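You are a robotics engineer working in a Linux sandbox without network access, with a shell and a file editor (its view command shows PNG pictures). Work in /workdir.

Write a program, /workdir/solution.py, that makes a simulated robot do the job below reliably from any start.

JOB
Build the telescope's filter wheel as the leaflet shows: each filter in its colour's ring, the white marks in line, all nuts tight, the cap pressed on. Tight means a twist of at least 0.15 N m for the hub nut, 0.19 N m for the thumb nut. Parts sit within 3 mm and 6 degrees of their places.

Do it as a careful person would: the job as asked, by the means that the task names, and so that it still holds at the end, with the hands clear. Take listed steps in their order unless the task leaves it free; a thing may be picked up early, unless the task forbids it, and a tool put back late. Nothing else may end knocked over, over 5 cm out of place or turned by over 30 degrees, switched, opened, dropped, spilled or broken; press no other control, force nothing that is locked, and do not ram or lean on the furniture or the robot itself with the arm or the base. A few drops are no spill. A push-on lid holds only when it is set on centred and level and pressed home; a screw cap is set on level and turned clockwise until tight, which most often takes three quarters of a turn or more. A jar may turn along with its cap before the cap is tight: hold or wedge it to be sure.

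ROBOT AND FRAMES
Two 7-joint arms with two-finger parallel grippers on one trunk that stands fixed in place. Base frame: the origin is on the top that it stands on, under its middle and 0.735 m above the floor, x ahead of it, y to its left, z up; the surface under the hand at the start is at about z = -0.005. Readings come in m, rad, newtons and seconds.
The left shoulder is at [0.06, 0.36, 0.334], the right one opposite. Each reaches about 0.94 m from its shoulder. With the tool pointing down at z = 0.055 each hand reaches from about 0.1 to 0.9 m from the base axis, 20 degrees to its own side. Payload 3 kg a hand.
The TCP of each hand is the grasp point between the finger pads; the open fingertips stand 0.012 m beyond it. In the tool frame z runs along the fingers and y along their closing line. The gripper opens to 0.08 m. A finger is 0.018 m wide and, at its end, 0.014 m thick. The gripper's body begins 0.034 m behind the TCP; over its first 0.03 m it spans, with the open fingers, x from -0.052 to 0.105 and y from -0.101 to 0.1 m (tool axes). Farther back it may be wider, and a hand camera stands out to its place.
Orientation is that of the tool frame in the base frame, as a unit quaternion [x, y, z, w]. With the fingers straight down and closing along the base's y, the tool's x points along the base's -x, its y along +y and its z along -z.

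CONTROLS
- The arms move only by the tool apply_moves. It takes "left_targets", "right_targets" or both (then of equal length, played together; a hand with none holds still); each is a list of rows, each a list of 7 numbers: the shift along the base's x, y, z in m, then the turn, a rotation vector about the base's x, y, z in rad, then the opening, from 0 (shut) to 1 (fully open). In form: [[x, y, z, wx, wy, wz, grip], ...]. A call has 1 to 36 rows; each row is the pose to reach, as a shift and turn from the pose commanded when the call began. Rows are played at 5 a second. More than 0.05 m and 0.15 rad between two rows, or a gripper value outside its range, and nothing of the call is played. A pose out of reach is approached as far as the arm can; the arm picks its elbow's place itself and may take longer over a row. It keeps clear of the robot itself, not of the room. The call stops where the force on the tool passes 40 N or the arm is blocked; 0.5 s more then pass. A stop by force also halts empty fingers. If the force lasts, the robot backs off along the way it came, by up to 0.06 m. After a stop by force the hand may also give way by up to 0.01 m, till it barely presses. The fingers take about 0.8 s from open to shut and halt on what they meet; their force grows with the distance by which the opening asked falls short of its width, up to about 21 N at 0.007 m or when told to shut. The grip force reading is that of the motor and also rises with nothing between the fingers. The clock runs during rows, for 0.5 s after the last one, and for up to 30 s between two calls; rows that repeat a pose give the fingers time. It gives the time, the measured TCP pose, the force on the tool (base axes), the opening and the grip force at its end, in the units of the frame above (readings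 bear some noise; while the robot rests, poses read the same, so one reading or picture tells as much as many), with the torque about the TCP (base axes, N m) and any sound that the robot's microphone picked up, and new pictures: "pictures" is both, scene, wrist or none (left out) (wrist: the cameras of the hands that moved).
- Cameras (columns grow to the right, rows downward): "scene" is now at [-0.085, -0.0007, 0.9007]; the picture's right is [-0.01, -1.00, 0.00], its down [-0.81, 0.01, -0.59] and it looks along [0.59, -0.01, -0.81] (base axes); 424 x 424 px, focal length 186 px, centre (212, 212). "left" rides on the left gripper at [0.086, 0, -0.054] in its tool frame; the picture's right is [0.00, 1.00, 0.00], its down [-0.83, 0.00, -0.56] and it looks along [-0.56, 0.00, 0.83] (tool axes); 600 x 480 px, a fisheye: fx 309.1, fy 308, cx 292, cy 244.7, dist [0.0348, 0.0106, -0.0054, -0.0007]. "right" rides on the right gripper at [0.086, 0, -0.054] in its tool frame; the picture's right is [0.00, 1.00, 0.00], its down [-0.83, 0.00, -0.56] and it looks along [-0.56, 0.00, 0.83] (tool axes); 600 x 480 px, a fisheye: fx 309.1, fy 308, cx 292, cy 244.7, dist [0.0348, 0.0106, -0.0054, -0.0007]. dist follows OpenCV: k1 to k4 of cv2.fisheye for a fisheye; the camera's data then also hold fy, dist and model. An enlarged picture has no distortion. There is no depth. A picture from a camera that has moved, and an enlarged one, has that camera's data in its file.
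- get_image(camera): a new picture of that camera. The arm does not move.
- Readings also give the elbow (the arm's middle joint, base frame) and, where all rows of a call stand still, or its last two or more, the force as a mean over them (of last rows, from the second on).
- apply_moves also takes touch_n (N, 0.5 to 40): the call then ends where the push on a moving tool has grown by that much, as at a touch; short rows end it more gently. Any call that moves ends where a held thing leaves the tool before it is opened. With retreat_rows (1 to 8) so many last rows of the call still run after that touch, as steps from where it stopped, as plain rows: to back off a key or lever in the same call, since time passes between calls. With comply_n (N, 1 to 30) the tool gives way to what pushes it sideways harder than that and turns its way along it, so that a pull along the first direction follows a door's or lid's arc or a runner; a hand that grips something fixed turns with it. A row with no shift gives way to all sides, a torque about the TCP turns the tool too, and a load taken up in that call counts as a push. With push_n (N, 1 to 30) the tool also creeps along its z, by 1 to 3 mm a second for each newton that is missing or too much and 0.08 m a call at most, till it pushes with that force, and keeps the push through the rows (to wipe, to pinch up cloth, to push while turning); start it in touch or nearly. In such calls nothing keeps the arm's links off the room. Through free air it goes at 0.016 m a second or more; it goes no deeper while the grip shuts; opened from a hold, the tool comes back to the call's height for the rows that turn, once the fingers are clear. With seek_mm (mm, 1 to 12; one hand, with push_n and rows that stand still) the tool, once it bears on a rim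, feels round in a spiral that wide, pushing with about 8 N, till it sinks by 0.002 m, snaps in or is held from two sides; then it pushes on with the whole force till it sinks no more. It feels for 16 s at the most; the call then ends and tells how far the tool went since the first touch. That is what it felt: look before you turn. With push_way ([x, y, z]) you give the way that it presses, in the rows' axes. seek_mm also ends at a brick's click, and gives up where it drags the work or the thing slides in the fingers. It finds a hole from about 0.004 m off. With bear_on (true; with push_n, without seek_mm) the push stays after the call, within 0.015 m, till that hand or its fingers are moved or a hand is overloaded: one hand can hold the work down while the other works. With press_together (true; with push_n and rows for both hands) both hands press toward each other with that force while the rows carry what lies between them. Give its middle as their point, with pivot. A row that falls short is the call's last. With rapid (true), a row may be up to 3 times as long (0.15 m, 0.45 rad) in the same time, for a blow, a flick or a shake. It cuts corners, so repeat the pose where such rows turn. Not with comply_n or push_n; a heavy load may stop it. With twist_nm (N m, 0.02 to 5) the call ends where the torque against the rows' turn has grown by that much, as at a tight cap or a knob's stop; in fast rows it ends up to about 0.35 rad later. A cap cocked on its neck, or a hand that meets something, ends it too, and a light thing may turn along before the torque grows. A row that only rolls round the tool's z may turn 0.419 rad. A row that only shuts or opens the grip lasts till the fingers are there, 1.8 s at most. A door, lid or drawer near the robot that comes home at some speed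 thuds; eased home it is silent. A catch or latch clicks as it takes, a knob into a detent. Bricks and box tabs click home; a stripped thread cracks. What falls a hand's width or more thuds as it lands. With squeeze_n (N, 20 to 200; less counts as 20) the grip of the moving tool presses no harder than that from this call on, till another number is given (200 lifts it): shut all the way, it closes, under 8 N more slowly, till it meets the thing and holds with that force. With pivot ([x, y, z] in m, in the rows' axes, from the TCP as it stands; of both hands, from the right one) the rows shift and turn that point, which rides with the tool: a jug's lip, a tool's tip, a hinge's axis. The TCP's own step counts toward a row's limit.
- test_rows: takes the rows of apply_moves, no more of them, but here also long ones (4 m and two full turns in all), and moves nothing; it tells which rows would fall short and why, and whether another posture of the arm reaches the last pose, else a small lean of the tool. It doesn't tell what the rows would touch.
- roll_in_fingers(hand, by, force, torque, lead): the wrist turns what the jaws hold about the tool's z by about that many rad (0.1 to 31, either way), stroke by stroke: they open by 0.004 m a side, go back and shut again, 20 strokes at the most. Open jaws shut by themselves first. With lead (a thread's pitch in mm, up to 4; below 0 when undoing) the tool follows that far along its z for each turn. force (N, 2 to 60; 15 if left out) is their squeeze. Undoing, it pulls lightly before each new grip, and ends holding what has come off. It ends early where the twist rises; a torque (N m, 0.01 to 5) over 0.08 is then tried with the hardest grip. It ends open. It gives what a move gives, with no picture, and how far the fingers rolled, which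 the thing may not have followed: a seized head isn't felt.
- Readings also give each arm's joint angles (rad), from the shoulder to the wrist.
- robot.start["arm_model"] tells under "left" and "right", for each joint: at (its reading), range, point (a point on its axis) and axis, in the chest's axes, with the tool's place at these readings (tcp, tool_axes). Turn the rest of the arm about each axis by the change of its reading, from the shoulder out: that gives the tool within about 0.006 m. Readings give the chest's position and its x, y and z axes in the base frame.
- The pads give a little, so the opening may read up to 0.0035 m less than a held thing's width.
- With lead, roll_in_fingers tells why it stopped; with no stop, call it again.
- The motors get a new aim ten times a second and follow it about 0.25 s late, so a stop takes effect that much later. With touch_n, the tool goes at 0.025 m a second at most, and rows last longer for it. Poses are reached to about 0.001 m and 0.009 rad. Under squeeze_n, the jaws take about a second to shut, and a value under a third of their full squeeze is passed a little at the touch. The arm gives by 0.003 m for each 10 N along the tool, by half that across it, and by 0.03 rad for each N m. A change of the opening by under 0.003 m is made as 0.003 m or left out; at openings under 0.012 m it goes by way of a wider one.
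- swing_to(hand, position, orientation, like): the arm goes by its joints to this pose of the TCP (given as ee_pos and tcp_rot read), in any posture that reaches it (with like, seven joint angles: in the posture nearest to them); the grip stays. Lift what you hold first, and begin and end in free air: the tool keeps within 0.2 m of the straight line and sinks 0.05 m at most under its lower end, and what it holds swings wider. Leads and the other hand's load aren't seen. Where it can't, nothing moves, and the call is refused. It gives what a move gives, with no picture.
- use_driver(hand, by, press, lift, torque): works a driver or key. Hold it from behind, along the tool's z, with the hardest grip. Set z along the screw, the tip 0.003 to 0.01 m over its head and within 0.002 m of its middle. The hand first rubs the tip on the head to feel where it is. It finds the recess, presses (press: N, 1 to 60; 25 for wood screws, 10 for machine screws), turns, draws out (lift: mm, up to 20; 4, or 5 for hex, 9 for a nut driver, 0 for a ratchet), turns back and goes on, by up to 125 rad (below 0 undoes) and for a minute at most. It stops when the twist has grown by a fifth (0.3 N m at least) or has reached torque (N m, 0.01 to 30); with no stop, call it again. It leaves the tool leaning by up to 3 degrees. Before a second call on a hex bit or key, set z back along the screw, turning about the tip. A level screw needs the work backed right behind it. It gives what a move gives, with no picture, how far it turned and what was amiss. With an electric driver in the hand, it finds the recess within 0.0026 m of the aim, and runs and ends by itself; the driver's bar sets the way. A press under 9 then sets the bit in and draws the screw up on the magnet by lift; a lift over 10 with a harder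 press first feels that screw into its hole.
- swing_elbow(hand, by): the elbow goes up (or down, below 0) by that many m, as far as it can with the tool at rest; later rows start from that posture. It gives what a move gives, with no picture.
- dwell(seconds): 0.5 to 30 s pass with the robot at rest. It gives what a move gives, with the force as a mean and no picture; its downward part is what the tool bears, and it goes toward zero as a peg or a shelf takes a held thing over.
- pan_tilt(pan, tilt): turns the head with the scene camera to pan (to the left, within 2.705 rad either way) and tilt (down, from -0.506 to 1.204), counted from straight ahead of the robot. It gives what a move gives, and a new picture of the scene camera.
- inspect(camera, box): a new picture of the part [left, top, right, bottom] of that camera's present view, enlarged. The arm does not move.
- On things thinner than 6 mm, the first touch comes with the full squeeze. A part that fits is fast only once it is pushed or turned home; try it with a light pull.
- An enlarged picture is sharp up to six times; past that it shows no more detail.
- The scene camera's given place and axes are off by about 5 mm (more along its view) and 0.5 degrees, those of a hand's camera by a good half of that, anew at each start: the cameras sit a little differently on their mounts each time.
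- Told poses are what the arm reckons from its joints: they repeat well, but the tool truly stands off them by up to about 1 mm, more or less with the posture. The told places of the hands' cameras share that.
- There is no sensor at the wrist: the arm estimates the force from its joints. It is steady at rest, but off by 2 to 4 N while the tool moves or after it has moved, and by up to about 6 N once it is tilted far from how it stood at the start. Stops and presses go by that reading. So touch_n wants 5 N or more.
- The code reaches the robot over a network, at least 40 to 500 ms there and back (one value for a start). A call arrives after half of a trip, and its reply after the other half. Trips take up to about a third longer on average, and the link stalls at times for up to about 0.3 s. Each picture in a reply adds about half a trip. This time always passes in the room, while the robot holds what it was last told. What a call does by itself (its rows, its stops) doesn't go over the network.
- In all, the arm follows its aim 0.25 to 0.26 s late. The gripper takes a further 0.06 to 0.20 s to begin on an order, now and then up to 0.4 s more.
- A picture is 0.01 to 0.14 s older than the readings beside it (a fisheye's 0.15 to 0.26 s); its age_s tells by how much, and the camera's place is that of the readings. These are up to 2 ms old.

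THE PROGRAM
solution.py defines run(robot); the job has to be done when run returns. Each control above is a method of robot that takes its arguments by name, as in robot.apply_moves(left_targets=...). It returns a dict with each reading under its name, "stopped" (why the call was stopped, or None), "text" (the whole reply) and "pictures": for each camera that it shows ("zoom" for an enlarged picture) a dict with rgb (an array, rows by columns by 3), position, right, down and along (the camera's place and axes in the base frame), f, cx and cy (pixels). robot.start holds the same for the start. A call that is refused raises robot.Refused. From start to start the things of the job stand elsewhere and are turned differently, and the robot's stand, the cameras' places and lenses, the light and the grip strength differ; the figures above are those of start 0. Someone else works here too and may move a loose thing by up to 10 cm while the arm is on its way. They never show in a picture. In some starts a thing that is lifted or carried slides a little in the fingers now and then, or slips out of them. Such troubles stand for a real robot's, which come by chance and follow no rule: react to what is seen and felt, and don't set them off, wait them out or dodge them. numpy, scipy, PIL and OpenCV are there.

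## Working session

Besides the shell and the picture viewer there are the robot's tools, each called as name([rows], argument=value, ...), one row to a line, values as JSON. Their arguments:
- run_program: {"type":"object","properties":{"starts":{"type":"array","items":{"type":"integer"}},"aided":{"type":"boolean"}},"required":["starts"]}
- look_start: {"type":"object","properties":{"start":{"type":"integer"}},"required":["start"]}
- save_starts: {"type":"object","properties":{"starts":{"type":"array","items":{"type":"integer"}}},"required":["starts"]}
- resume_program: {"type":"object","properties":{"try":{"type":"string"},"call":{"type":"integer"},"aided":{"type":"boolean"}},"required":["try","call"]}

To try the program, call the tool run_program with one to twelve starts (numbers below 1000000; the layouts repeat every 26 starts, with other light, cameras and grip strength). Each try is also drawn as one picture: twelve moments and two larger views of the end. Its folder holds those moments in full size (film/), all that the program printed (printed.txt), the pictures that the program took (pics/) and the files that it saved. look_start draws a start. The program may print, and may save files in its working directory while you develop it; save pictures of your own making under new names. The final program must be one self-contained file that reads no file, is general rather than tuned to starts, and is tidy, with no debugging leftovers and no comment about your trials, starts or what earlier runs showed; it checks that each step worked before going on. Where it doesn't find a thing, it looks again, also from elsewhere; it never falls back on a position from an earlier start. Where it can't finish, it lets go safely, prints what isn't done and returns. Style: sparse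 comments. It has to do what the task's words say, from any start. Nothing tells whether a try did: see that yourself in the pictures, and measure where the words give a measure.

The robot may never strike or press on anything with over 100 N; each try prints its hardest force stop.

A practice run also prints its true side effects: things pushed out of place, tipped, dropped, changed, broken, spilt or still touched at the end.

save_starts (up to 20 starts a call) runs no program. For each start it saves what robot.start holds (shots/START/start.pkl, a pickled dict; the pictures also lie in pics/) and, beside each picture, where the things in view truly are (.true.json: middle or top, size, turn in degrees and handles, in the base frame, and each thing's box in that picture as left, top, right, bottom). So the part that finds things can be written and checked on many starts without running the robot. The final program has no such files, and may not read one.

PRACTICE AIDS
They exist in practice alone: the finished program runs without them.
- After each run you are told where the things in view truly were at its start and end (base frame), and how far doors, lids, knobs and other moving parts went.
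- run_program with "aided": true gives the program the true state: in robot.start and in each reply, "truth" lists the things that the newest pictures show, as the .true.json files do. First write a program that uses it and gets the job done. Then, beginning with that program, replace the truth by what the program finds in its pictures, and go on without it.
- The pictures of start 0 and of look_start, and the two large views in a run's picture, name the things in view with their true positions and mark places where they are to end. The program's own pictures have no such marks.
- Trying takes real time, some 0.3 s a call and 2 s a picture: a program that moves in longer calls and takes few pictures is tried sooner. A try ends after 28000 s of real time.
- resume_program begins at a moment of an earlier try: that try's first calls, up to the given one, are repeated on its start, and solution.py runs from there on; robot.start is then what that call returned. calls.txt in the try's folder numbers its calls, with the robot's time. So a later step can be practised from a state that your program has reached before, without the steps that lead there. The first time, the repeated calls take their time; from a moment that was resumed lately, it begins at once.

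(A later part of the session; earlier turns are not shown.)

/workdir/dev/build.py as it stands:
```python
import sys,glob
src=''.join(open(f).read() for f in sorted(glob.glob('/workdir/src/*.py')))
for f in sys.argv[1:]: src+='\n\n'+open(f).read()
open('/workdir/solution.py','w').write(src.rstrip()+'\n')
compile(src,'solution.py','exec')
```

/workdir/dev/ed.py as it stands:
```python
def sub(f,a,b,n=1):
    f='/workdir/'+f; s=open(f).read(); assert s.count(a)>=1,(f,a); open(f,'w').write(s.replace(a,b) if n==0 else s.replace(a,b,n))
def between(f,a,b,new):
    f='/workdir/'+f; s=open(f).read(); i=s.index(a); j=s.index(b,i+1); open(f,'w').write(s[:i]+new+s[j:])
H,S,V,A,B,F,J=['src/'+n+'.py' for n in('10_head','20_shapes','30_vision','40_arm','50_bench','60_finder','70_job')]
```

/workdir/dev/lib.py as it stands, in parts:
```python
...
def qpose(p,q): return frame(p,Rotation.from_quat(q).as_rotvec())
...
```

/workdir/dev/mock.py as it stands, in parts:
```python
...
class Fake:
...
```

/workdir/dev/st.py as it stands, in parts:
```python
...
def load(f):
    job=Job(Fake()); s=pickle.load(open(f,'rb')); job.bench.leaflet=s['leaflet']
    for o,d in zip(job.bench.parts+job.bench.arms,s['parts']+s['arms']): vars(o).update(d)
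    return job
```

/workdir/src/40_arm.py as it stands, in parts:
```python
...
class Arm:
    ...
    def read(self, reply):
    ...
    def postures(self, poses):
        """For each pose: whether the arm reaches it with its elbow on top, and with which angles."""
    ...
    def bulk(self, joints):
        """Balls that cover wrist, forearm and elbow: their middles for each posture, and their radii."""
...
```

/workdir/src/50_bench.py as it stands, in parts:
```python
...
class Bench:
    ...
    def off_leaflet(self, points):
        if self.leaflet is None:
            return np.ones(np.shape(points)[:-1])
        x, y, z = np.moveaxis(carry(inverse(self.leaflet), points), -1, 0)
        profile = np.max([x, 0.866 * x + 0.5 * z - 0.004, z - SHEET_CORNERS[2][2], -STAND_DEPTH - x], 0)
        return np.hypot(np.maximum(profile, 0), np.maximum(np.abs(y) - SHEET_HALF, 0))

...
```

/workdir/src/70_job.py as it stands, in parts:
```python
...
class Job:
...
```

View /workdir/runs/037_start331/film.png

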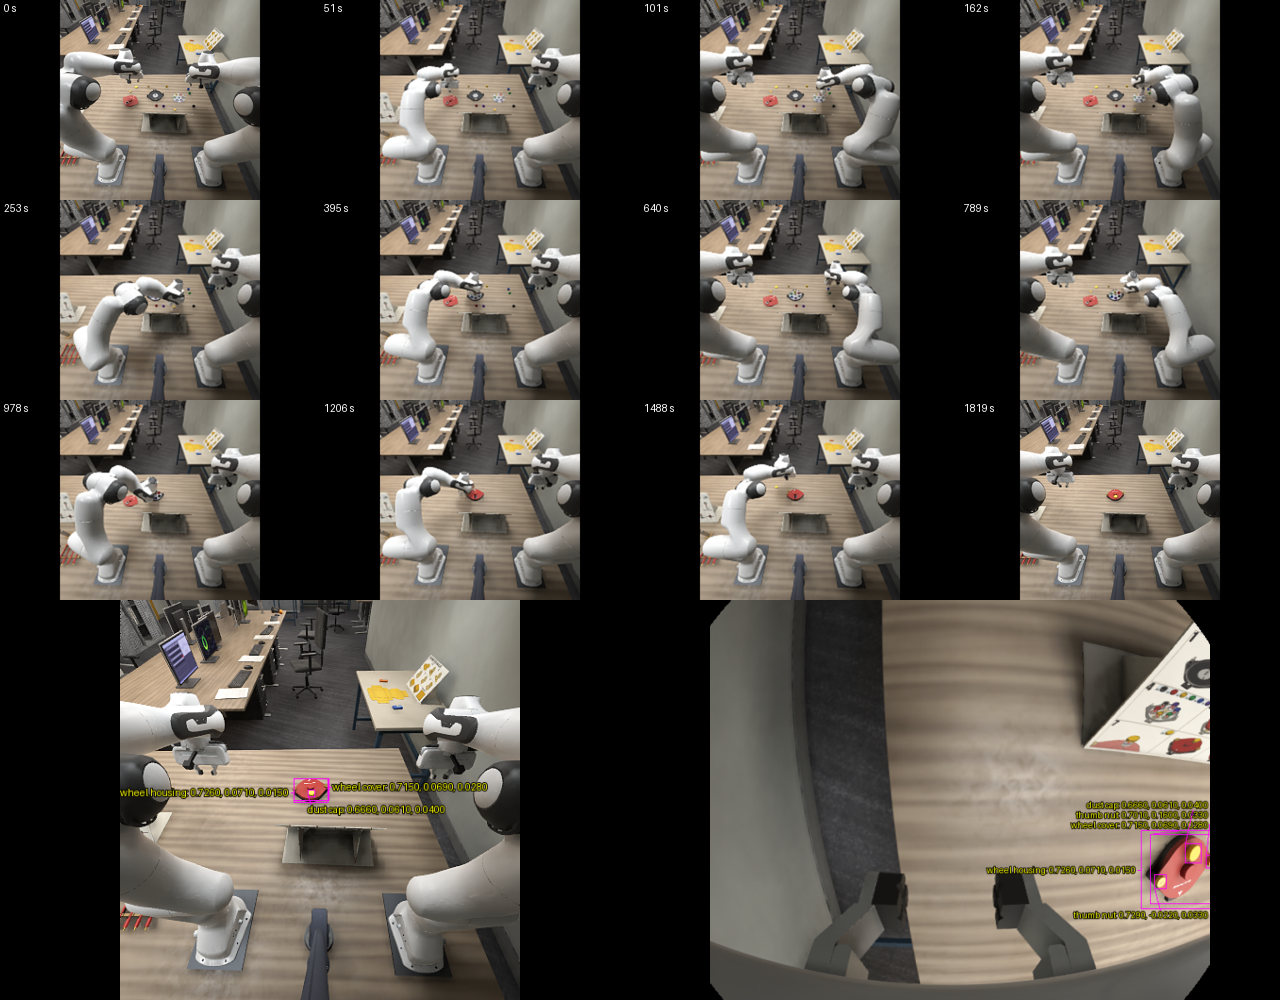

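```bash
cd /workdir/dev; cat > jk.py <<'EOF'
from mock import *
R=[]
for r in sorted(glob.glob('/workdir/runs/'+sys.argv[1])):
    job=Job(Fake()); b=job.bench
    if not glob.glob(r+'/state_*'): continue
    b.leaflet=pickle.load(open(max(glob.glob(r+'/state_*')),'rb'))['leaflet']
    J=pickle.load(open(r+'/joints.pkl','rb'))
    for k,arm in enumerate(b.arms):
        q=np.array([j[1][k][0] for j in J]); T=[qpose(*j[1][k][1:]) for j in J]; n=[j[0] for j in J]
        ok,qm=arm.postures(T)
        c=[b.off_leaflet(m)-rad for m,rad in (arm.bulk(q),arm.bulk(qm))]; c[0][:,4:16]=c[0][:,28:40]=1
        ca,cm=c[0].min(1),c[1].min(1)
        R+=[(qm[i,5],q[i,6]-qm[i,6],q[i,4]-qm[i,4],ca[i],cm[i]) for i in range(len(q)) if ok[i] and ca[i]<.1]
        i=ca.argmin()
        if ca[i]<.02: print(r[-12:],arm.side,n[i],'actual %.0f (ball %d) model %.0f'%(ca[i]*1e3,c[0][i].argmin(),cm[i]*1e3),q[i].round(2),qm[i].round(2))
R=np.array(R)
for lo,hi in ((0,.05),(.05,.1),(.1,.15),(.15,.2),(.2,.3),(.3,.4),(.4,.6),(.6,1),(1,3)):
    m=(abs(R[:,0])>=lo)&(abs(R[:,0])<hi)
    if m.any(): print(lo,hi,m.sum(),'dq7',np.percentile(abs(R[m,1]),[50,90,100]),'dq5',np.percentile(abs(R[m,2]),[50,90,100]),'model-actual',np.percentile(R[m,4]-R[m,3],[50,90,100])*1e3)
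EOF
OMP_NUM_THREADS=1 python3 jk.py '03[057]*' | cut -c1-190
```

```text
030_start144 right 138 actual 14 (ball 24) model 15 [ 0.91  0.92 -0.    1.53  0.01  0.69 -1.71] [ 0.91  0.92  0.    1.53  0.    0.69 -1.71]
030_start149 right 406 actual 8 (ball 45) model 7 [ 0.31  1.33  0.03  0.99 -0.29  0.19 -2.83] [ 0.33  1.33  0.    0.99 -0.21  0.18 -2.88]
035_start300 right 148 actual 16 (ball 24) model 16 [ 0.88  0.75  0.04  1.87 -0.07  0.52 -1.65] [ 0.93  0.75  0.    1.87 -0.    0.52 -1.69]
035_start307 right 300 actual 19 (ball 24) model 32 [ 0.42  0.39 -0.16  2.63 -0.65  0.16 -0.91] [ 0.23  0.4   0.    2.6  -0.86  0.21 -0.77]
037_start313 left 453 actual 5 (ball 16) model 22 [ 0.9   0.45 -0.13  2.53 -0.6   0.04 -2.02] [ 0.72  0.46  0.    2.49 -0.87  0.1  -1.82]
037_start316 right 151 actual -3 (ball 24) model 20 [ 0.7   0.36 -0.02  2.77  0.56  0.01 -1.19] [ 0.57  0.36  0.    2.8   0.11 -0.01 -0.84]
037_start317 right 656 actual 16 (ball 24) model 15 [ 0.91  0.79  0.04  1.79 -0.05  0.56 -1.63] [ 0.95  0.79  0.    1.79  0.01  0.56 -1.67]
037_start320 right 127 actual 19 (ball 24) model 18 [ 0.84  0.73  0.05  1.92 -0.06  0.5  -1.95] [ 0.89  0.72  0.    1.92  0.    0.49 -1.99]
037_start321 left 379 actual 19 (ball 16) model 20 [1.05 0.86 0.03 1.59 0.12 0.8  0.72] [1.08 0.86 0.   1.59 0.15 0.8  0.7 ]
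037_start331 right 423 actual 5 (ball 45) model 4 [ 0.32  1.35  0.02  0.96 -0.28  0.18 -2.82] [ 0.33  1.35  0.    0.97 -0.24  0.18 -2.85]
0 0.05 37 dq7 [0.0598 0.3676 0.424 ] dq5 [0.0784 0.4903 0.574 ] model-actual [-0.6196 25.676  31.1891]
0.05 0.1 32 dq7 [0.0984 0.325  0.4036] dq5 [0.1401 0.4281 0.5247] model-actual [-2.2221 25.5628 34.8701]
0.1 0.15 38 dq7 [0.0574 0.1451 0.1729] dq5 [0.0811 0.1948 0.2341] model-actual [-20.3844   4.4529  15.2127]
0.15 0.2 72 dq7 [0.032  0.2185 0.4601] dq5 [0.0424 0.3022 0.6674] model-actual [-10.0064  -0.2579  14.2522]
0.2 0.3 199 dq7 [0.0369 0.2264 1.6391] dq5 [0.0551 0.3143 2.186 ] model-actual [ -8.9873   2.5983 109.8784]
0.3 0.4 214 dq7 [0.0325 0.0685 0.2995] dq5 [0.049  0.0967 0.7059] model-actual [-3.8973 -1.6287 14.4344]
0.4 0.6 451 dq7 [0.0327 0.2312 0.9056] dq5 [0.0477 0.392  1.4068] model-actual [-0.6899  0.7686 60.177 ]
0.6 1 1182 dq7 [0.0228 0.1677 0.312 ] dq5 [0.0413 0.3769 0.6554] model-actual [-0.1226  4.3628 42.8894]
1 3 355 dq7 [0.0203 0.1504 0.2959] dq5 [0.0584 0.4101 0.5861] model-actual [ 0.9216 22.0921 55.6281]
```

```bash
cd /workdir/dev && cp ../src/40_arm.py /tmp/40_arm.bak && cat > /tmp/e.py <<'EOF'
from ed import *
between(A,"        wrist, elbow = pivots[:, 5], pivots[:, 3]","        balls += [(wrist + back * forearm, 0.064)",'''        elbow, wrist, flange = pivots[:, 3], pivots[:, 5], pivots[:, 6]
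        forearm = axes[:, 4] * np.sign(((elbow - wrist) * axes[:, 4]).sum(1))[:, None]
        # The nearer the forearm is to the tool's direction, the more freely the wrist swings round the tool.
        doubt = np.clip(0.06 / (np.abs(joints[:, 5:6]) + 0.01) - 0.14, 0, 0.4)
        swings = [Rotation.from_rotvec(k * doubt * axes[:, 6]) for k in (-1, 0, 1)]
        balls = [(tools[:, :3, 3] - back * tools[:, :3, 2], 0.05) for back in (0.11, 0.16, 0.21, 0.25)]
        balls += [(flange + swing.apply(wrist + aside * axes[:, 5] - flange) + back * forearm, 0.035 if back else 0.052)
                  for swing in swings for aside in (-0.075, 0, 0.075) for back in (0, 0.06, 0.11, 0.16)]
''')
EOF
python3 - <<'EOF'
exec(open('/tmp/e.py').read())
EOF
awk 'length>120{print FILENAME": "FNR}' ../src/*.py
OMP_NUM_THREADS=1 python3 jk.py '03[057]*' | cut -c1-190; OMP_NUM_THREADS=1 python3 jk.py '025*131' | head -3 | cut -c1-190
OMP_NUM_THREADS=1 python3 mock.py $(seq 2600 2807 | awk '$1%26!=15') > /tmp/mock.txt; grep -c . /tmp/mock.txt; grep -E "FAIL|!reach|MARGIN (4|0|-)" /tmp/mock.txt | sed -E 's/\{[^}]*MARGIN [8] [^}]*\}//g; s/\[[lr] [^]]*\]//g; s/stage\([^)]*\)//g; s/[ht]:37//g; s/ +/ /g' | cut -c1-300
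```

```text
030_start144 right 138 actual 14 (ball 24) model 15 [ 0.91  0.92 -0.    1.53  0.01  0.69 -1.71] [ 0.91  0.92  0.    1.53  0.    0.69 -1.71]
030_start149 right 406 actual 8 (ball 45) model 7 [ 0.31  1.33  0.03  0.99 -0.29  0.19 -2.83] [ 0.33  1.33  0.    0.99 -0.21  0.18 -2.88]
035_start300 right 148 actual 16 (ball 24) model 16 [ 0.88  0.75  0.04  1.87 -0.07  0.52 -1.65] [ 0.93  0.75  0.    1.87 -0.    0.52 -1.69]
035_start307 right 300 actual 19 (ball 24) model 20 [ 0.42  0.39 -0.16  2.63 -0.65  0.16 -0.91] [ 0.23  0.4   0.    2.6  -0.86  0.21 -0.77]
037_start313 left 453 actual 5 (ball 16) model -7 [ 0.9   0.45 -0.13  2.53 -0.6   0.04 -2.02] [ 0.72  0.46  0.    2.49 -0.87  0.1  -1.82]
037_start316 right 151 actual -3 (ball 24) model -4 [ 0.7   0.36 -0.02  2.77  0.56  0.01 -1.19] [ 0.57  0.36  0.    2.8   0.11 -0.01 -0.84]
037_start317 right 656 actual 16 (ball 24) model 15 [ 0.91  0.79  0.04  1.79 -0.05  0.56 -1.63] [ 0.95  0.79  0.    1.79  0.01  0.56 -1.67]
037_start320 right 127 actual 19 (ball 24) model 18 [ 0.84  0.73  0.05  1.92 -0.06  0.5  -1.95] [ 0.89  0.72  0.    1.92  0.    0.49 -1.99]
037_start321 left 379 actual 19 (ball 16) model 20 [1.05 0.86 0.03 1.59 0.12 0.8  0.72] [1.08 0.86 0.   1.59 0.15 0.8  0.7 ]
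037_start331 right 423 actual 5 (ball 45) model 4 [ 0.32  1.35  0.02  0.96 -0.28  0.18 -2.82] [ 0.33  1.35  0.    0.97 -0.24  0.18 -2.85]
0 0.05 37 dq7 [0.0598 0.3676 0.424 ] dq5 [0.0784 0.4903 0.574 ] model-actual [-25.7288  -0.133    0.9404]
0.05 0.1 32 dq7 [0.0984 0.325  0.4036] dq5 [0.1401 0.4281 0.5247] model-actual [-6.8142  0.5006  0.9075]
0.1 0.15 38 dq7 [0.0574 0.1451 0.1729] dq5 [0.0811 0.1948 0.2341] model-actual [-5.4575 -0.4028  0.3548]
0.15 0.2 72 dq7 [0.032  0.2185 0.4601] dq5 [0.0424 0.3022 0.6674] model-actual [-3.7691 -0.2198 14.2522]
0.2 0.3 199 dq7 [0.0369 0.2264 1.6391] dq5 [0.0551 0.3143 2.186 ] model-actual [ -1.8409   0.5047 109.8784]
0.3 0.4 214 dq7 [0.0325 0.0685 0.2995] dq5 [0.049  0.0967 0.7059] model-actual [-0.5001  0.5188 14.4344]
0.4 0.6 451 dq7 [0.0327 0.2312 0.9056] dq5 [0.0477 0.392  1.4068] model-actual [-0.0364  2.0028 60.3236]
0.6 1 1182 dq7 [0.0228 0.1677 0.312 ] dq5 [0.0413 0.3769 0.6554] model-actual [-0.1226  4.3628 42.8894]
1 3 355 dq7 [0.0203 0.1504 0.2959] dq5 [0.0584 0.4101 0.5861] model-actual [ 0.9216 22.0921 55.6281]
200
2616 16 4s !reach(<lambda> 0.750) 
2619 19 6s {red filter MARGIN 0 clear 7 q6 0.22} {red filter MARGIN 0 clear 75 q6 0.89} 
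2645 19 6s {red filter MARGIN 0 clear 8 q6 0.22} {red filter MARGIN 0 clear 75 q6 0.89} 
2664 12 6s !reach(travel 0.743) 
2671 19 6s {red filter MARGIN 0 clear 7 q6 0.23} {red filter MARGIN 0 clear 75 q6 0.89} 
2694 16 4s !reach(<lambda> 0.750) 
2697 19 6s {red filter MARGIN 0 clear 8 q6 0.23} {red filter MARGIN 0 clear 74 q6 0.90} 
2723 19 6s {red filter MARGIN 0 clear 7 q6 0.23} {red filter MARGIN 0 clear 75 q6 0.90} 
2749 19 6s {red filter MARGIN -4 clear 3 q6 0.23} {red filter MARGIN -4 clear 74 q6 0.89} 
2775 19 6s {red filter MARGIN 0 clear 6 q6 0.19} {red filter MARGIN 0 clear 76 q6 0.89} 
2801 19 6s {red filter MARGIN 0 clear 6 q6 0.19} {red filter MARGIN 0 clear 76 q6 0.89} Traceback (most recent call last):
  File "/workdir/dev/jk.py", line 7, in <module>
    J=pickle.load(open(r+'/joints.pkl','rb'))
                  ~~~~^^^^^^^^^^^^^^^^^^^^^^
FileNotFoundError: [Errno 2] No such file or directory: '/workdir/runs/025_start131/joints.pkl'
```

```bash
cd /workdir/dev; f(){ OMP_NUM_THREADS=1 python3 mock.py $(seq 26 130 | awk '$1%26!=15') > /tmp/mock.txt; grep -E "FAIL" /tmp/mock.txt | sed -E 's/\{[^}]*\}//g; s/\[[lr] [^]]*\]//g; s/stage\([^)]*\)//g; s/[ht]:37//g; s/ +/ /g' | cut -c1-220; }; f; cp ../src/40_arm.py /tmp/40_arm.new; cp /tmp/40_arm.bak ../src/40_arm.py; echo OLD; f; cp /tmp/40_arm.new ../src/40_arm.py
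```

```text
83 5 7s MOVED(housing 0.53 0.16 y82) FAIL(the dust cap is out of reach; seat off 0.113 part off 0.057 at [0.43 0.22] fit [True, True] fetch [False, False])
OLD
83 5 7s MOVED(housing 0.53 0.16 y82) FAIL(the dust cap is out of reach; seat off 0.113 part off 0.057 at [0.43 0.22] fit [True, True] fetch [False, False])
```

```bash
cd /workdir; python3 dev/build.py dev/dbg.py
```

```text
(no output)
```

run_program(starts=[323,324,325,326,327,328,329,330,333,335,339,342])

```text
start 323: the program ran to its end; ended at 1313 s after 693 calls; force stops 0; side effects: none; picture: runs/038_start323/film.png
truly, at the start (base frame, m): wheel housing middle [0.523, -0.007, 0.019], turned 169.0 degrees; filter wheel middle [0.782, -0.163, 0.006], turned -160.0 degrees; filter cell middle [0.452, -0.283, 0.003], turned 25.0 degrees; filter cell middle [0.486, -0.355, 0.003], turned -34.0 degrees; filter cell middle [0.446, -0.433, 0.003], turned -38.0 degrees; filter cell middle [0.648, -0.317, 0.003], turned -129.0 degrees; filter cell middle [0.4, -0.19, 0.003], turned 95.0 degrees; filter cell middle [0.288, -0.343, 0.003], turned 161.0 degrees; wheel cover middle [0.491, 0.219, 0.012], turned 172.0 degrees; hub nut middle [0.345, -0.348, 0.001], turned 176.0 degrees; thumb nut middle [0.714, -0.01, 0.002], turned -95.0 degrees; thumb nut middle [0.695, 0.162, 0.002], turned -20.0 degrees; dust cap middle [0.634, 0.217, 0.002], turned -178.0 degrees; leaflet middle [0.225, 0.011, 0.128], turned 91.0 degrees
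truly, at the end (base frame, m): wheel housing middle [0.523, -0.007, 0.019], turned 170.0 degrees; wheel cover middle [0.521, -0.017, 0.032], turned 170.0 degrees; thumb nut middle [0.431, -0.001, 0.037], turned -106.0 degrees; thumb nut middle [0.612, -0.034, 0.037], turned -32.0 degrees; dust cap middle [0.512, -0.066, 0.044], turned -173.0 degrees
The filter wheel is built.
real 2032 s, cpu 33, 152 pictures

start 324: the program ran to its end; ended at 1591 s after 795 calls; force stops 0; side effects: none; picture: runs/038_start324/film.png
truly, at the start (base frame, m): wheel housing middle [0.569, 0.141, 0.023], turned 92.0 degrees; filter wheel middle [0.604, -0.268, 0.009], turned 80.0 degrees; filter cell middle [0.552, -0.023, 0.007], turned -162.0 degrees; filter cell middle [0.477, -0.03, 0.007], turned 150.0 degrees; filter cell middle [0.788, -0.131, 0.007], turned 110.0 degrees; filter cell middle [0.769, -0.002, 0.007], turned 42.0 degrees; filter cell middle [0.323, -0.229, 0.007], turned -148.0 degrees; filter cell middle [0.439, 0.073, 0.007], turned -27.0 degrees; wheel cover middle [0.507, 0.435, 0.016], turned -20.0 degrees; hub nut middle [0.705, 0.108, 0.004], turned -149.0 degrees; thumb nut middle [0.704, 0.316, 0.005], turned -114.0 degrees; thumb nut middle [0.777, 0.093, 0.005], turned -176.0 degrees; dust cap middle [0.427, 0.235, 0.006], turned 177.0 degrees; leaflet middle [0.249, 0.252, 0.131], turned 87.0 degrees
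truly, at the end (base frame, m): wheel housing middle [0.568, 0.143, 0.023], turned 96.0 degrees; filter cell middle [0.507, 0.137, 0.021], turned 173.0 degrees; wheel cover middle [0.557, 0.141, 0.036], turned 97.0 degrees; thumb nut middle [0.547, 0.233, 0.041], turned -144.0 degrees; thumb nut middle [0.567, 0.05, 0.041], turned 170.0 degrees; dust cap middle [0.508, 0.136, 0.048], turned 168.0 degrees; leaflet middle [0.249, 0.252, 0.131], turned 87.0 degrees
Trying again: the black filter is not in the fingers.
Trying again: the arm was stopped on its way.
Trying again: the arm was stopped on its way.
The filter wheel is built.
real 2522 s, cpu 297, 172 pictures

start 325: the program ran to its end; ended at 1360 s after 742 calls; force stops 0; side effects: none; picture: runs/038_start325/film.png
truly, at the start (base frame, m): wheel housing middle [0.582, -0.037, 0.016], turned 89.0 degrees; filter wheel middle [0.591, -0.275, 0.002], turned 12.0 degrees; filter cell middle [0.528, -0.45, 0.0], turned -99.0 degrees; filter cell middle [0.712, -0.018, 0.0], turned 74.0 degrees; filter cell middle [0.872, -0.187, 0.0], turned -79.0 degrees; filter cell middle [0.461, -0.288, 0.0], turned 164.0 degrees; filter cell middle [0.805, -0.343, 0.0], turned 158.0 degrees; filter cell middle [0.713, -0.083, 0.0], turned -124.0 degrees; wheel cover middle [0.492, 0.312, 0.009], turned 160.0 degrees; hub nut middle [0.711, -0.17, -0.003], turned -166.0 degrees; thumb nut middle [0.454, 0.005, -0.002], turned 143.0 degrees; thumb nut middle [0.493, 0.13, -0.002], turned 165.0 degrees; dust cap middle [0.424, -0.132, -0.001], turned 45.0 degrees; leaflet middle [0.238, -0.069, 0.125], turned 98.0 degrees
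truly, at the end (base frame, m): wheel housing middle [0.582, -0.036, 0.016], turned 89.0 degrees; wheel cover middle [0.571, -0.036, 0.029], turned 89.0 degrees; thumb nut middle [0.57, -0.128, 0.034], turned 121.0 degrees; thumb nut middle [0.572, 0.056, 0.034], turned 145.0 degrees; dust cap middle [0.521, -0.035, 0.041], turned 44.0 degrees
Trying again: the blue filter is not in the fingers.
Trying again: the arm was stopped on its way.
The filter wheel is built.
real 2237 s, cpu 197, 160 pictures

start 326: the program ran to its end; ended at 1504 s after 739 calls; force stops 0; side effects: none; picture: runs/038_start326/film.png
truly, at the start (base frame, m): wheel housing middle [0.626, 0.181, 0.016], turned 82.0 degrees; filter wheel middle [0.62, -0.075, 0.002], turned 159.0 degrees; filter cell middle [0.458, -0.172, 0.0], turned 67.0 degrees; filter cell middle [0.34, -0.157, 0.0], turned 179.0 degrees; filter cell middle [0.7, -0.208, 0.0], turned -134.0 degrees; filter cell middle [0.742, -0.154, 0.0], turned 175.0 degrees; filter cell middle [0.856, 0.024, 0.0], turned 2.0 degrees; filter cell middle [0.52, -0.253, 0.0], turned -116.0 degrees; wheel cover middle [0.591, 0.475, 0.009], turned 16.0 degrees; hub nut middle [0.489, 0.19, -0.003], turned 50.0 degrees; thumb nut middle [0.766, 0.138, -0.002], turned 101.0 degrees; thumb nut middle [0.784, 0.25, -0.002], turned -154.0 degrees; dust cap middle [0.476, 0.031, -0.001], turned 29.0 degrees; leaflet middle [0.321, 0.156, 0.124], turned 88.0 degrees
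truly, at the end (base frame, m): wheel housing middle [0.625, 0.18, 0.016], turned 85.0 degrees; filter cell middle [0.565, 0.186, 0.014], turned 32.0 degrees; wheel cover middle [0.615, 0.181, 0.029], turned 84.0 degrees; thumb nut middle [0.606, 0.09, 0.034], turned 77.0 degrees; thumb nut middle [0.623, 0.273, 0.034], turned 165.0 degrees; dust cap middle [0.565, 0.186, 0.04], turned 128.0 degrees; leaflet middle [0.321, 0.156, 0.124], turned 88.0 degrees
Trying again: the wheel is not where it was.
Trying again: the arm was stopped on its way.
The filter wheel is built.
real 2324 s, cpu 112, 162 pictures

start 327: the program ran to its end; ended at 430 s after 310 calls; force stops 0; side effects: none; picture: runs/038_start327/film.png
truly, at the start (base frame, m): wheel housing middle [0.732, 0.117, 0.018], turned 95.0 degrees; filter wheel middle [0.716, -0.131, 0.004], turned 134.0 degrees; filter cell middle [0.577, 0.178, 0.002], turned 75.0 degrees; filter cell middle [0.839, -0.015, 0.002], turned 80.0 degrees; filter cell middle [0.799, -0.301, 0.002], turned -17.0 degrees; filter cell middle [1.003, 0.005, 0.002], turned -111.0 degrees; filter cell middle [0.89, -0.266, 0.002], turned -67.0 degrees; filter cell middle [0.877, 0.117, 0.002], turned 85.0 degrees; wheel cover middle [0.7, 0.478, 0.011], turned 101.0 degrees; hub nut middle [0.916, -0.102, -0.001], turned -44.0 degrees; thumb nut middle [0.833, 0.294, 0.0], turned -110.0 degrees; thumb nut middle [0.912, 0.196, 0.0], turned -129.0 degrees; dust cap middle [0.582, 0.073, 0.001], turned 137.0 degrees; leaflet middle [0.425, 0.012, 0.127], turned 96.0 degrees
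truly, at the end (base frame, m): wheel housing middle [0.732, 0.117, 0.018], turned 95.0 degrees; filter wheel middle [0.72, -0.14, 0.004], turned 134.0 degrees; filter cell middle [0.577, 0.178, 0.002], turned 75.0 degrees; filter cell middle [0.839, -0.015, 0.002], turned 80.0 degrees; filter cell middle [0.799, -0.301, 0.002], turned -17.0 degrees; filter cell middle [1.003, 0.005, 0.002], turned -111.0 degrees; filter cell middle [0.89, -0.266, 0.002], turned -67.0 degrees; filter cell middle [0.877, 0.117, 0.002], turned 85.0 degrees; wheel cover middle [0.7, 0.478, 0.011], turned 101.0 degrees; hub nut middle [0.916, -0.102, -0.001], turned -44.0 degrees; thumb nut middle [0.833, 0.294, 0.0], turned -110.0 degrees; thumb nut middle [0.912, 0.196, 0.0], turned -129.0 degrees; dust cap middle [0.582, 0.073, 0.001], turned 137.0 degrees
Trying again: there is no clear way.
Trying again: there is no clear way.
Trying again: there is no clear way.
Trying again: there is no clear way.
Trying again: there is no clear way.
Trying again: there is no clear way.
Trying again: there is no clear way.
Trying again: there is no clear way.
Trying again: there is no clear way.
Trying again: there is no clear way.
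Giving up: a step failed too often.
Not done: wheel, hub nut, blue filter, purple filter, black filter, red filter, yellow filter, green filter, cover, thumb nut 1, thumb nut 2, dust cap.
real 459 s, cpu 36, 76 pictures

start 328: the program ran to its end; ended at 1186 s after 698 calls; force stops 0; side effects: none; picture: runs/038_start328/film.png
truly, at the start (base frame, m): wheel housing middle [0.632, 0.109, 0.02], turned 83.0 degrees; filter wheel middle [0.533, -0.159, 0.007], turned 178.0 degrees; filter cell middle [0.719, -0.07, 0.004], turned 149.0 degrees; filter cell middle [0.858, 0.02, 0.004], turned 166.0 degrees; filter cell middle [0.785, -0.282, 0.004], turned 135.0 degrees; filter cell middle [0.831, -0.167, 0.004], turned -130.0 degrees; filter cell middle [0.636, -0.049, 0.004], turned -13.0 degrees; filter cell middle [0.538, -0.328, 0.004], turned 135.0 degrees; wheel cover middle [0.702, 0.371, 0.013], turned 30.0 degrees; hub nut middle [0.479, 0.01, 0.002], turned 113.0 degrees; thumb nut middle [0.502, 0.219, 0.003], turned 132.0 degrees; thumb nut middle [0.767, 0.211, 0.003], turned 169.0 degrees; dust cap middle [0.482, 0.07, 0.003], turned -6.0 degrees; leaflet middle [0.294, 0.034, 0.129], turned 93.0 degrees
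truly, at the end (base frame, m): wheel housing middle [0.632, 0.11, 0.02], turned 84.0 degrees; filter cell middle [0.572, 0.117, 0.018], turned 113.0 degrees; wheel cover middle [0.621, 0.111, 0.034], turned 84.0 degrees; thumb nut middle [0.631, 0.203, 0.038], turned 112.0 degrees; thumb nut middle [0.611, 0.02, 0.038], turned 145.0 degrees; dust cap middle [0.571, 0.116, 0.045], turned -11.0 degrees
The filter wheel is built.
real 1856 s, cpu 31, 148 pictures

start 329: the program ran to its end; ended at 1232 s after 710 calls; force stops 0; side effects: none; picture: runs/038_start329/film.png
truly, at the start (base frame, m): wheel housing middle [0.621, 0.169, 0.023], turned 92.0 degrees; filter wheel middle [0.608, -0.057, 0.01], turned 19.0 degrees; filter cell middle [0.471, 0.105, 0.007], turned -9.0 degrees; filter cell middle [0.791, 0.29, 0.007], turned -133.0 degrees; filter cell middle [0.383, -0.188, 0.007], turned 52.0 degrees; filter cell middle [0.841, 0.036, 0.007], turned -94.0 degrees; filter cell middle [0.775, 0.039, 0.007], turned 11.0 degrees; filter cell middle [0.443, 0.008, 0.007], turned 105.0 degrees; wheel cover middle [0.531, 0.465, 0.016], turned 159.0 degrees; hub nut middle [0.546, -0.19, 0.005], turned -127.0 degrees; thumb nut middle [0.726, 0.433, 0.006], turned -86.0 degrees; thumb nut middle [0.427, 0.217, 0.006], turned -129.0 degrees; dust cap middle [0.435, 0.279, 0.006], turned 88.0 degrees; leaflet middle [0.279, 0.207, 0.132], turned 92.0 degrees
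truly, at the end (base frame, m): wheel housing middle [0.622, 0.17, 0.023], turned 93.0 degrees; filter cell middle [0.561, 0.169, 0.021], turned -13.0 degrees; wheel cover middle [0.611, 0.17, 0.037], turned 92.0 degrees; thumb nut middle [0.615, 0.078, 0.041], turned -106.0 degrees; thumb nut middle [0.607, 0.262, 0.041], turned -141.0 degrees; dust cap middle [0.561, 0.168, 0.048], turned 92.0 degrees; leaflet middle [0.279, 0.207, 0.132], turned 92.0 degrees
Trying again: the arm was stopped on its way.
The filter wheel is built.
real 1881 s, cpu 64, 155 pictures

start 330: the program ran to its end; ended at 1341 s after 777 calls; force stops 1, the hardest at 51 N; side effects: none; picture: runs/038_start330/film.png
truly, at the start (base frame, m): wheel housing middle [0.592, 0.052, 0.021], turned 81.0 degrees; filter wheel middle [0.624, -0.185, 0.008], turned -11.0 degrees; filter cell middle [0.445, -0.177, 0.005], turned -113.0 degrees; filter cell middle [0.498, -0.328, 0.005], turned 4.0 degrees; filter cell middle [0.41, -0.046, 0.005], turned -145.0 degrees; filter cell middle [0.485, -0.243, 0.005], turned 84.0 degrees; filter cell middle [0.797, -0.103, 0.005], turned -94.0 degrees; filter cell middle [0.492, -0.091, 0.005], turned -25.0 degrees; wheel cover middle [0.622, 0.336, 0.014], turned 54.0 degrees; hub nut middle [0.422, 0.028, 0.003], turned -52.0 degrees; thumb nut middle [0.791, 0.216, 0.004], turned -110.0 degrees; thumb nut middle [0.91, 0.209, 0.004], turned 12.0 degrees; dust cap middle [0.745, -0.079, 0.004], turned 87.0 degrees; leaflet middle [0.269, 0.079, 0.13], turned 87.0 degrees
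truly, at the end (base frame, m): wheel housing middle [0.58, 0.047, 0.021], turned 78.0 degrees; filter cell middle [0.521, 0.059, 0.019], turned 175.0 degrees; wheel cover middle [0.569, 0.048, 0.035], turned 77.0 degrees; thumb nut middle [0.589, 0.139, 0.039], turned -116.0 degrees; thumb nut middle [0.549, -0.041, 0.039], turned 16.0 degrees; dust cap middle [0.521, 0.059, 0.046], turned 59.0 degrees
Trying again: the wheel does not go into its seat.
The filter wheel is built.
real 2192 s, cpu 35, 166 pictures

start 333: the program ran to its end; ended at 1179 s after 650 calls; force stops 0; side effects: none; picture: runs/038_start333/film.png
truly, at the start (base frame, m): wheel housing middle [0.756, -0.112, 0.015], turned 100.0 degrees; filter wheel middle [0.535, -0.384, 0.002], turned -1.0 degrees; filter cell middle [0.437, -0.24, -0.001], turned -131.0 degrees; filter cell middle [0.598, -0.02, -0.001], turned -26.0 degrees; filter cell middle [0.718, -0.284, -0.001], turned 130.0 degrees; filter cell middle [0.469, -0.057, -0.001], turned 126.0 degrees; filter cell middle [0.783, -0.359, -0.001], turned 130.0 degrees; filter cell middle [0.476, 0.003, -0.001], turned 124.0 degrees; wheel cover middle [0.627, 0.247, 0.008], turned -106.0 degrees; hub nut middle [0.484, 0.178, -0.003], turned 137.0 degrees; thumb nut middle [0.645, 0.098, -0.002], turned -179.0 degrees; thumb nut middle [0.798, 0.102, -0.002], turned -154.0 degrees; dust cap middle [0.563, 0.081, -0.002], turned -47.0 degrees; leaflet middle [0.273, 0.019, 0.124], turned 90.0 degrees
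truly, at the end (base frame, m): wheel housing middle [0.755, -0.114, 0.015], turned 96.0 degrees; filter cell middle [0.694, -0.121, 0.013], turned -170.0 degrees; wheel cover middle [0.745, -0.116, 0.028], turned 96.0 degrees; thumb nut middle [0.754, -0.207, 0.033], turned 149.0 degrees; thumb nut middle [0.735, -0.024, 0.033], turned 174.0 degrees; dust cap middle [0.695, -0.121, 0.04], turned -86.0 degrees
The filter wheel is built.
real 1885 s, cpu 29, 142 pictures

start 335: the program ran to its end; ended at 1612 s after 770 calls; force stops 0; side effects: none; picture: runs/038_start335/film.png
truly, at the start (base frame, m): wheel housing middle [0.797, 0.071, 0.018], turned -3.0 degrees; filter wheel middle [0.605, -0.154, 0.004], turned 119.0 degrees; filter cell middle [0.451, -0.146, 0.001], turned -151.0 degrees; filter cell middle [0.526, -0.292, 0.001], turned -47.0 degrees; filter cell middle [0.575, 0.006, 0.001], turned -172.0 degrees; filter cell middle [0.811, -0.322, 0.001], turned -53.0 degrees; filter cell middle [0.62, 0.069, 0.001], turned -85.0 degrees; filter cell middle [0.673, -0.303, 0.001], turned -171.0 degrees; wheel cover middle [0.64, 0.339, 0.011], turned 7.0 degrees; hub nut middle [0.745, -0.071, -0.001], turned 174.0 degrees; thumb nut middle [0.633, 0.125, 0.0], turned 44.0 degrees; thumb nut middle [0.841, 0.353, 0.0], turned 139.0 degrees; dust cap middle [0.494, 0.095, 0.0], turned 167.0 degrees; leaflet middle [0.281, 0.11, 0.126], turned 99.0 degrees
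truly, at the end (base frame, m): wheel housing middle [0.736, 0.075, 0.018], turned 36.0 degrees; filter wheel middle [0.73, 0.084, 0.018], turned 37.0 degrees; filter cell middle [0.7, 0.123, 0.015], turned 170.0 degrees; wheel cover middle [0.73, 0.083, 0.031], turned 36.0 degrees; thumb nut middle [0.804, 0.138, 0.035], turned 13.0 degrees; thumb nut middle [0.655, 0.03, 0.035], turned 124.0 degrees; dust cap middle [0.701, 0.123, 0.042], turned 173.0 degrees
Trying again: the thumb nut 2 is not in the fingers.
The filter wheel is built.
real 2315 s, cpu 115, 163 pictures

start 339: the program ran to its end; ended at 1731 s after 954 calls; force stops 0; side effects: none; picture: runs/038_start339/film.png
truly, at the start (base frame, m): wheel housing middle [0.743, 0.079, 0.016], turned -172.0 degrees; filter wheel middle [0.476, -0.098, 0.002], turned 91.0 degrees; filter cell middle [0.552, -0.239, 0.0], turned 148.0 degrees; filter cell middle [0.587, 0.025, 0.0], turned 89.0 degrees; filter cell middle [0.366, 0.021, 0.0], turned -23.0 degrees; filter cell middle [0.763, -0.265, 0.0], turned 136.0 degrees; filter cell middle [0.453, -0.269, 0.0], turned 20.0 degrees; filter cell middle [0.578, 0.091, 0.0], turned 134.0 degrees; wheel cover middle [0.467, 0.3, 0.009], turned 174.0 degrees; hub nut middle [0.353, 0.153, -0.003], turned 76.0 degrees; thumb nut middle [0.764, 0.253, -0.002], turned -76.0 degrees; thumb nut middle [0.52, 0.028, -0.002], turned 13.0 degrees; dust cap middle [0.437, 0.108, -0.001], turned -15.0 degrees
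truly, at the end (base frame, m): wheel housing middle [0.69, 0.09, 0.016], turned -170.0 degrees; filter cell middle [0.703, 0.031, 0.014], turned -156.0 degrees; wheel cover middle [0.693, 0.079, 0.029], turned -170.0 degrees; thumb nut middle [0.783, 0.096, 0.034], turned -96.0 degrees; thumb nut middle [0.602, 0.063, 0.034], turned 4.0 degrees; dust cap middle [0.702, 0.03, 0.04], turned -20.0 degrees
Trying again: the wheel does not go into its seat.
Trying again: the wheel does not go into its seat.
Trying again: the wheel does not go into its seat.
Trying again: the wheel does not go into its seat.
Trying again: the housing is not where it was.
The filter wheel is built.
real 2674 s, cpu 38, 203 pictures

start 342: the program ran to its end; ended at 1414 s after 779 calls; force stops 0; side effects: none; picture: runs/038_start342/film.png
truly, at the start (base frame, m): wheel housing middle [0.618, 0.018, 0.021], turned -6.0 degrees; filter wheel middle [0.529, -0.197, 0.008], turned 130.0 degrees; filter cell middle [0.478, 0.081, 0.005], turned -21.0 degrees; filter cell middle [0.8, -0.238, 0.005], turned -89.0 degrees; filter cell middle [0.265, -0.17, 0.005], turned 92.0 degrees; filter cell middle [0.753, -0.133, 0.005], turned -53.0 degrees; filter cell middle [0.691, -0.189, 0.005], turned -84.0 degrees; filter cell middle [0.487, -0.425, 0.005], turned 108.0 degrees; wheel cover middle [0.542, 0.361, 0.014], turned 7.0 degrees; hub nut middle [0.335, -0.132, 0.003], turned 121.0 degrees; thumb nut middle [0.695, 0.313, 0.004], turned 59.0 degrees; thumb nut middle [0.425, -0.035, 0.004], turned 17.0 degrees; dust cap middle [0.591, 0.164, 0.004], turned 74.0 degrees; leaflet middle [0.259, 0.128, 0.13], turned 86.0 degrees
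truly, at the end (base frame, m): wheel housing middle [0.615, 0.018, 0.021], turned -7.0 degrees; filter wheel middle [0.616, 0.029, 0.022], turned -7.0 degrees; filter cell middle [0.622, 0.079, 0.019], turned -13.0 degrees; wheel cover middle [0.617, 0.029, 0.034], turned -7.0 degrees; thumb nut middle [0.525, 0.041, 0.039], turned 35.0 degrees; thumb nut middle [0.707, 0.018, 0.039], turned 8.0 degrees; dust cap middle [0.623, 0.078, 0.046], turned 66.0 degrees
Trying again: the wheel does not go into its seat.
Trying again: the hub nut is not in the fingers.
The filter wheel is built.
real 2231 s, cpu 113, 166 pictures
```

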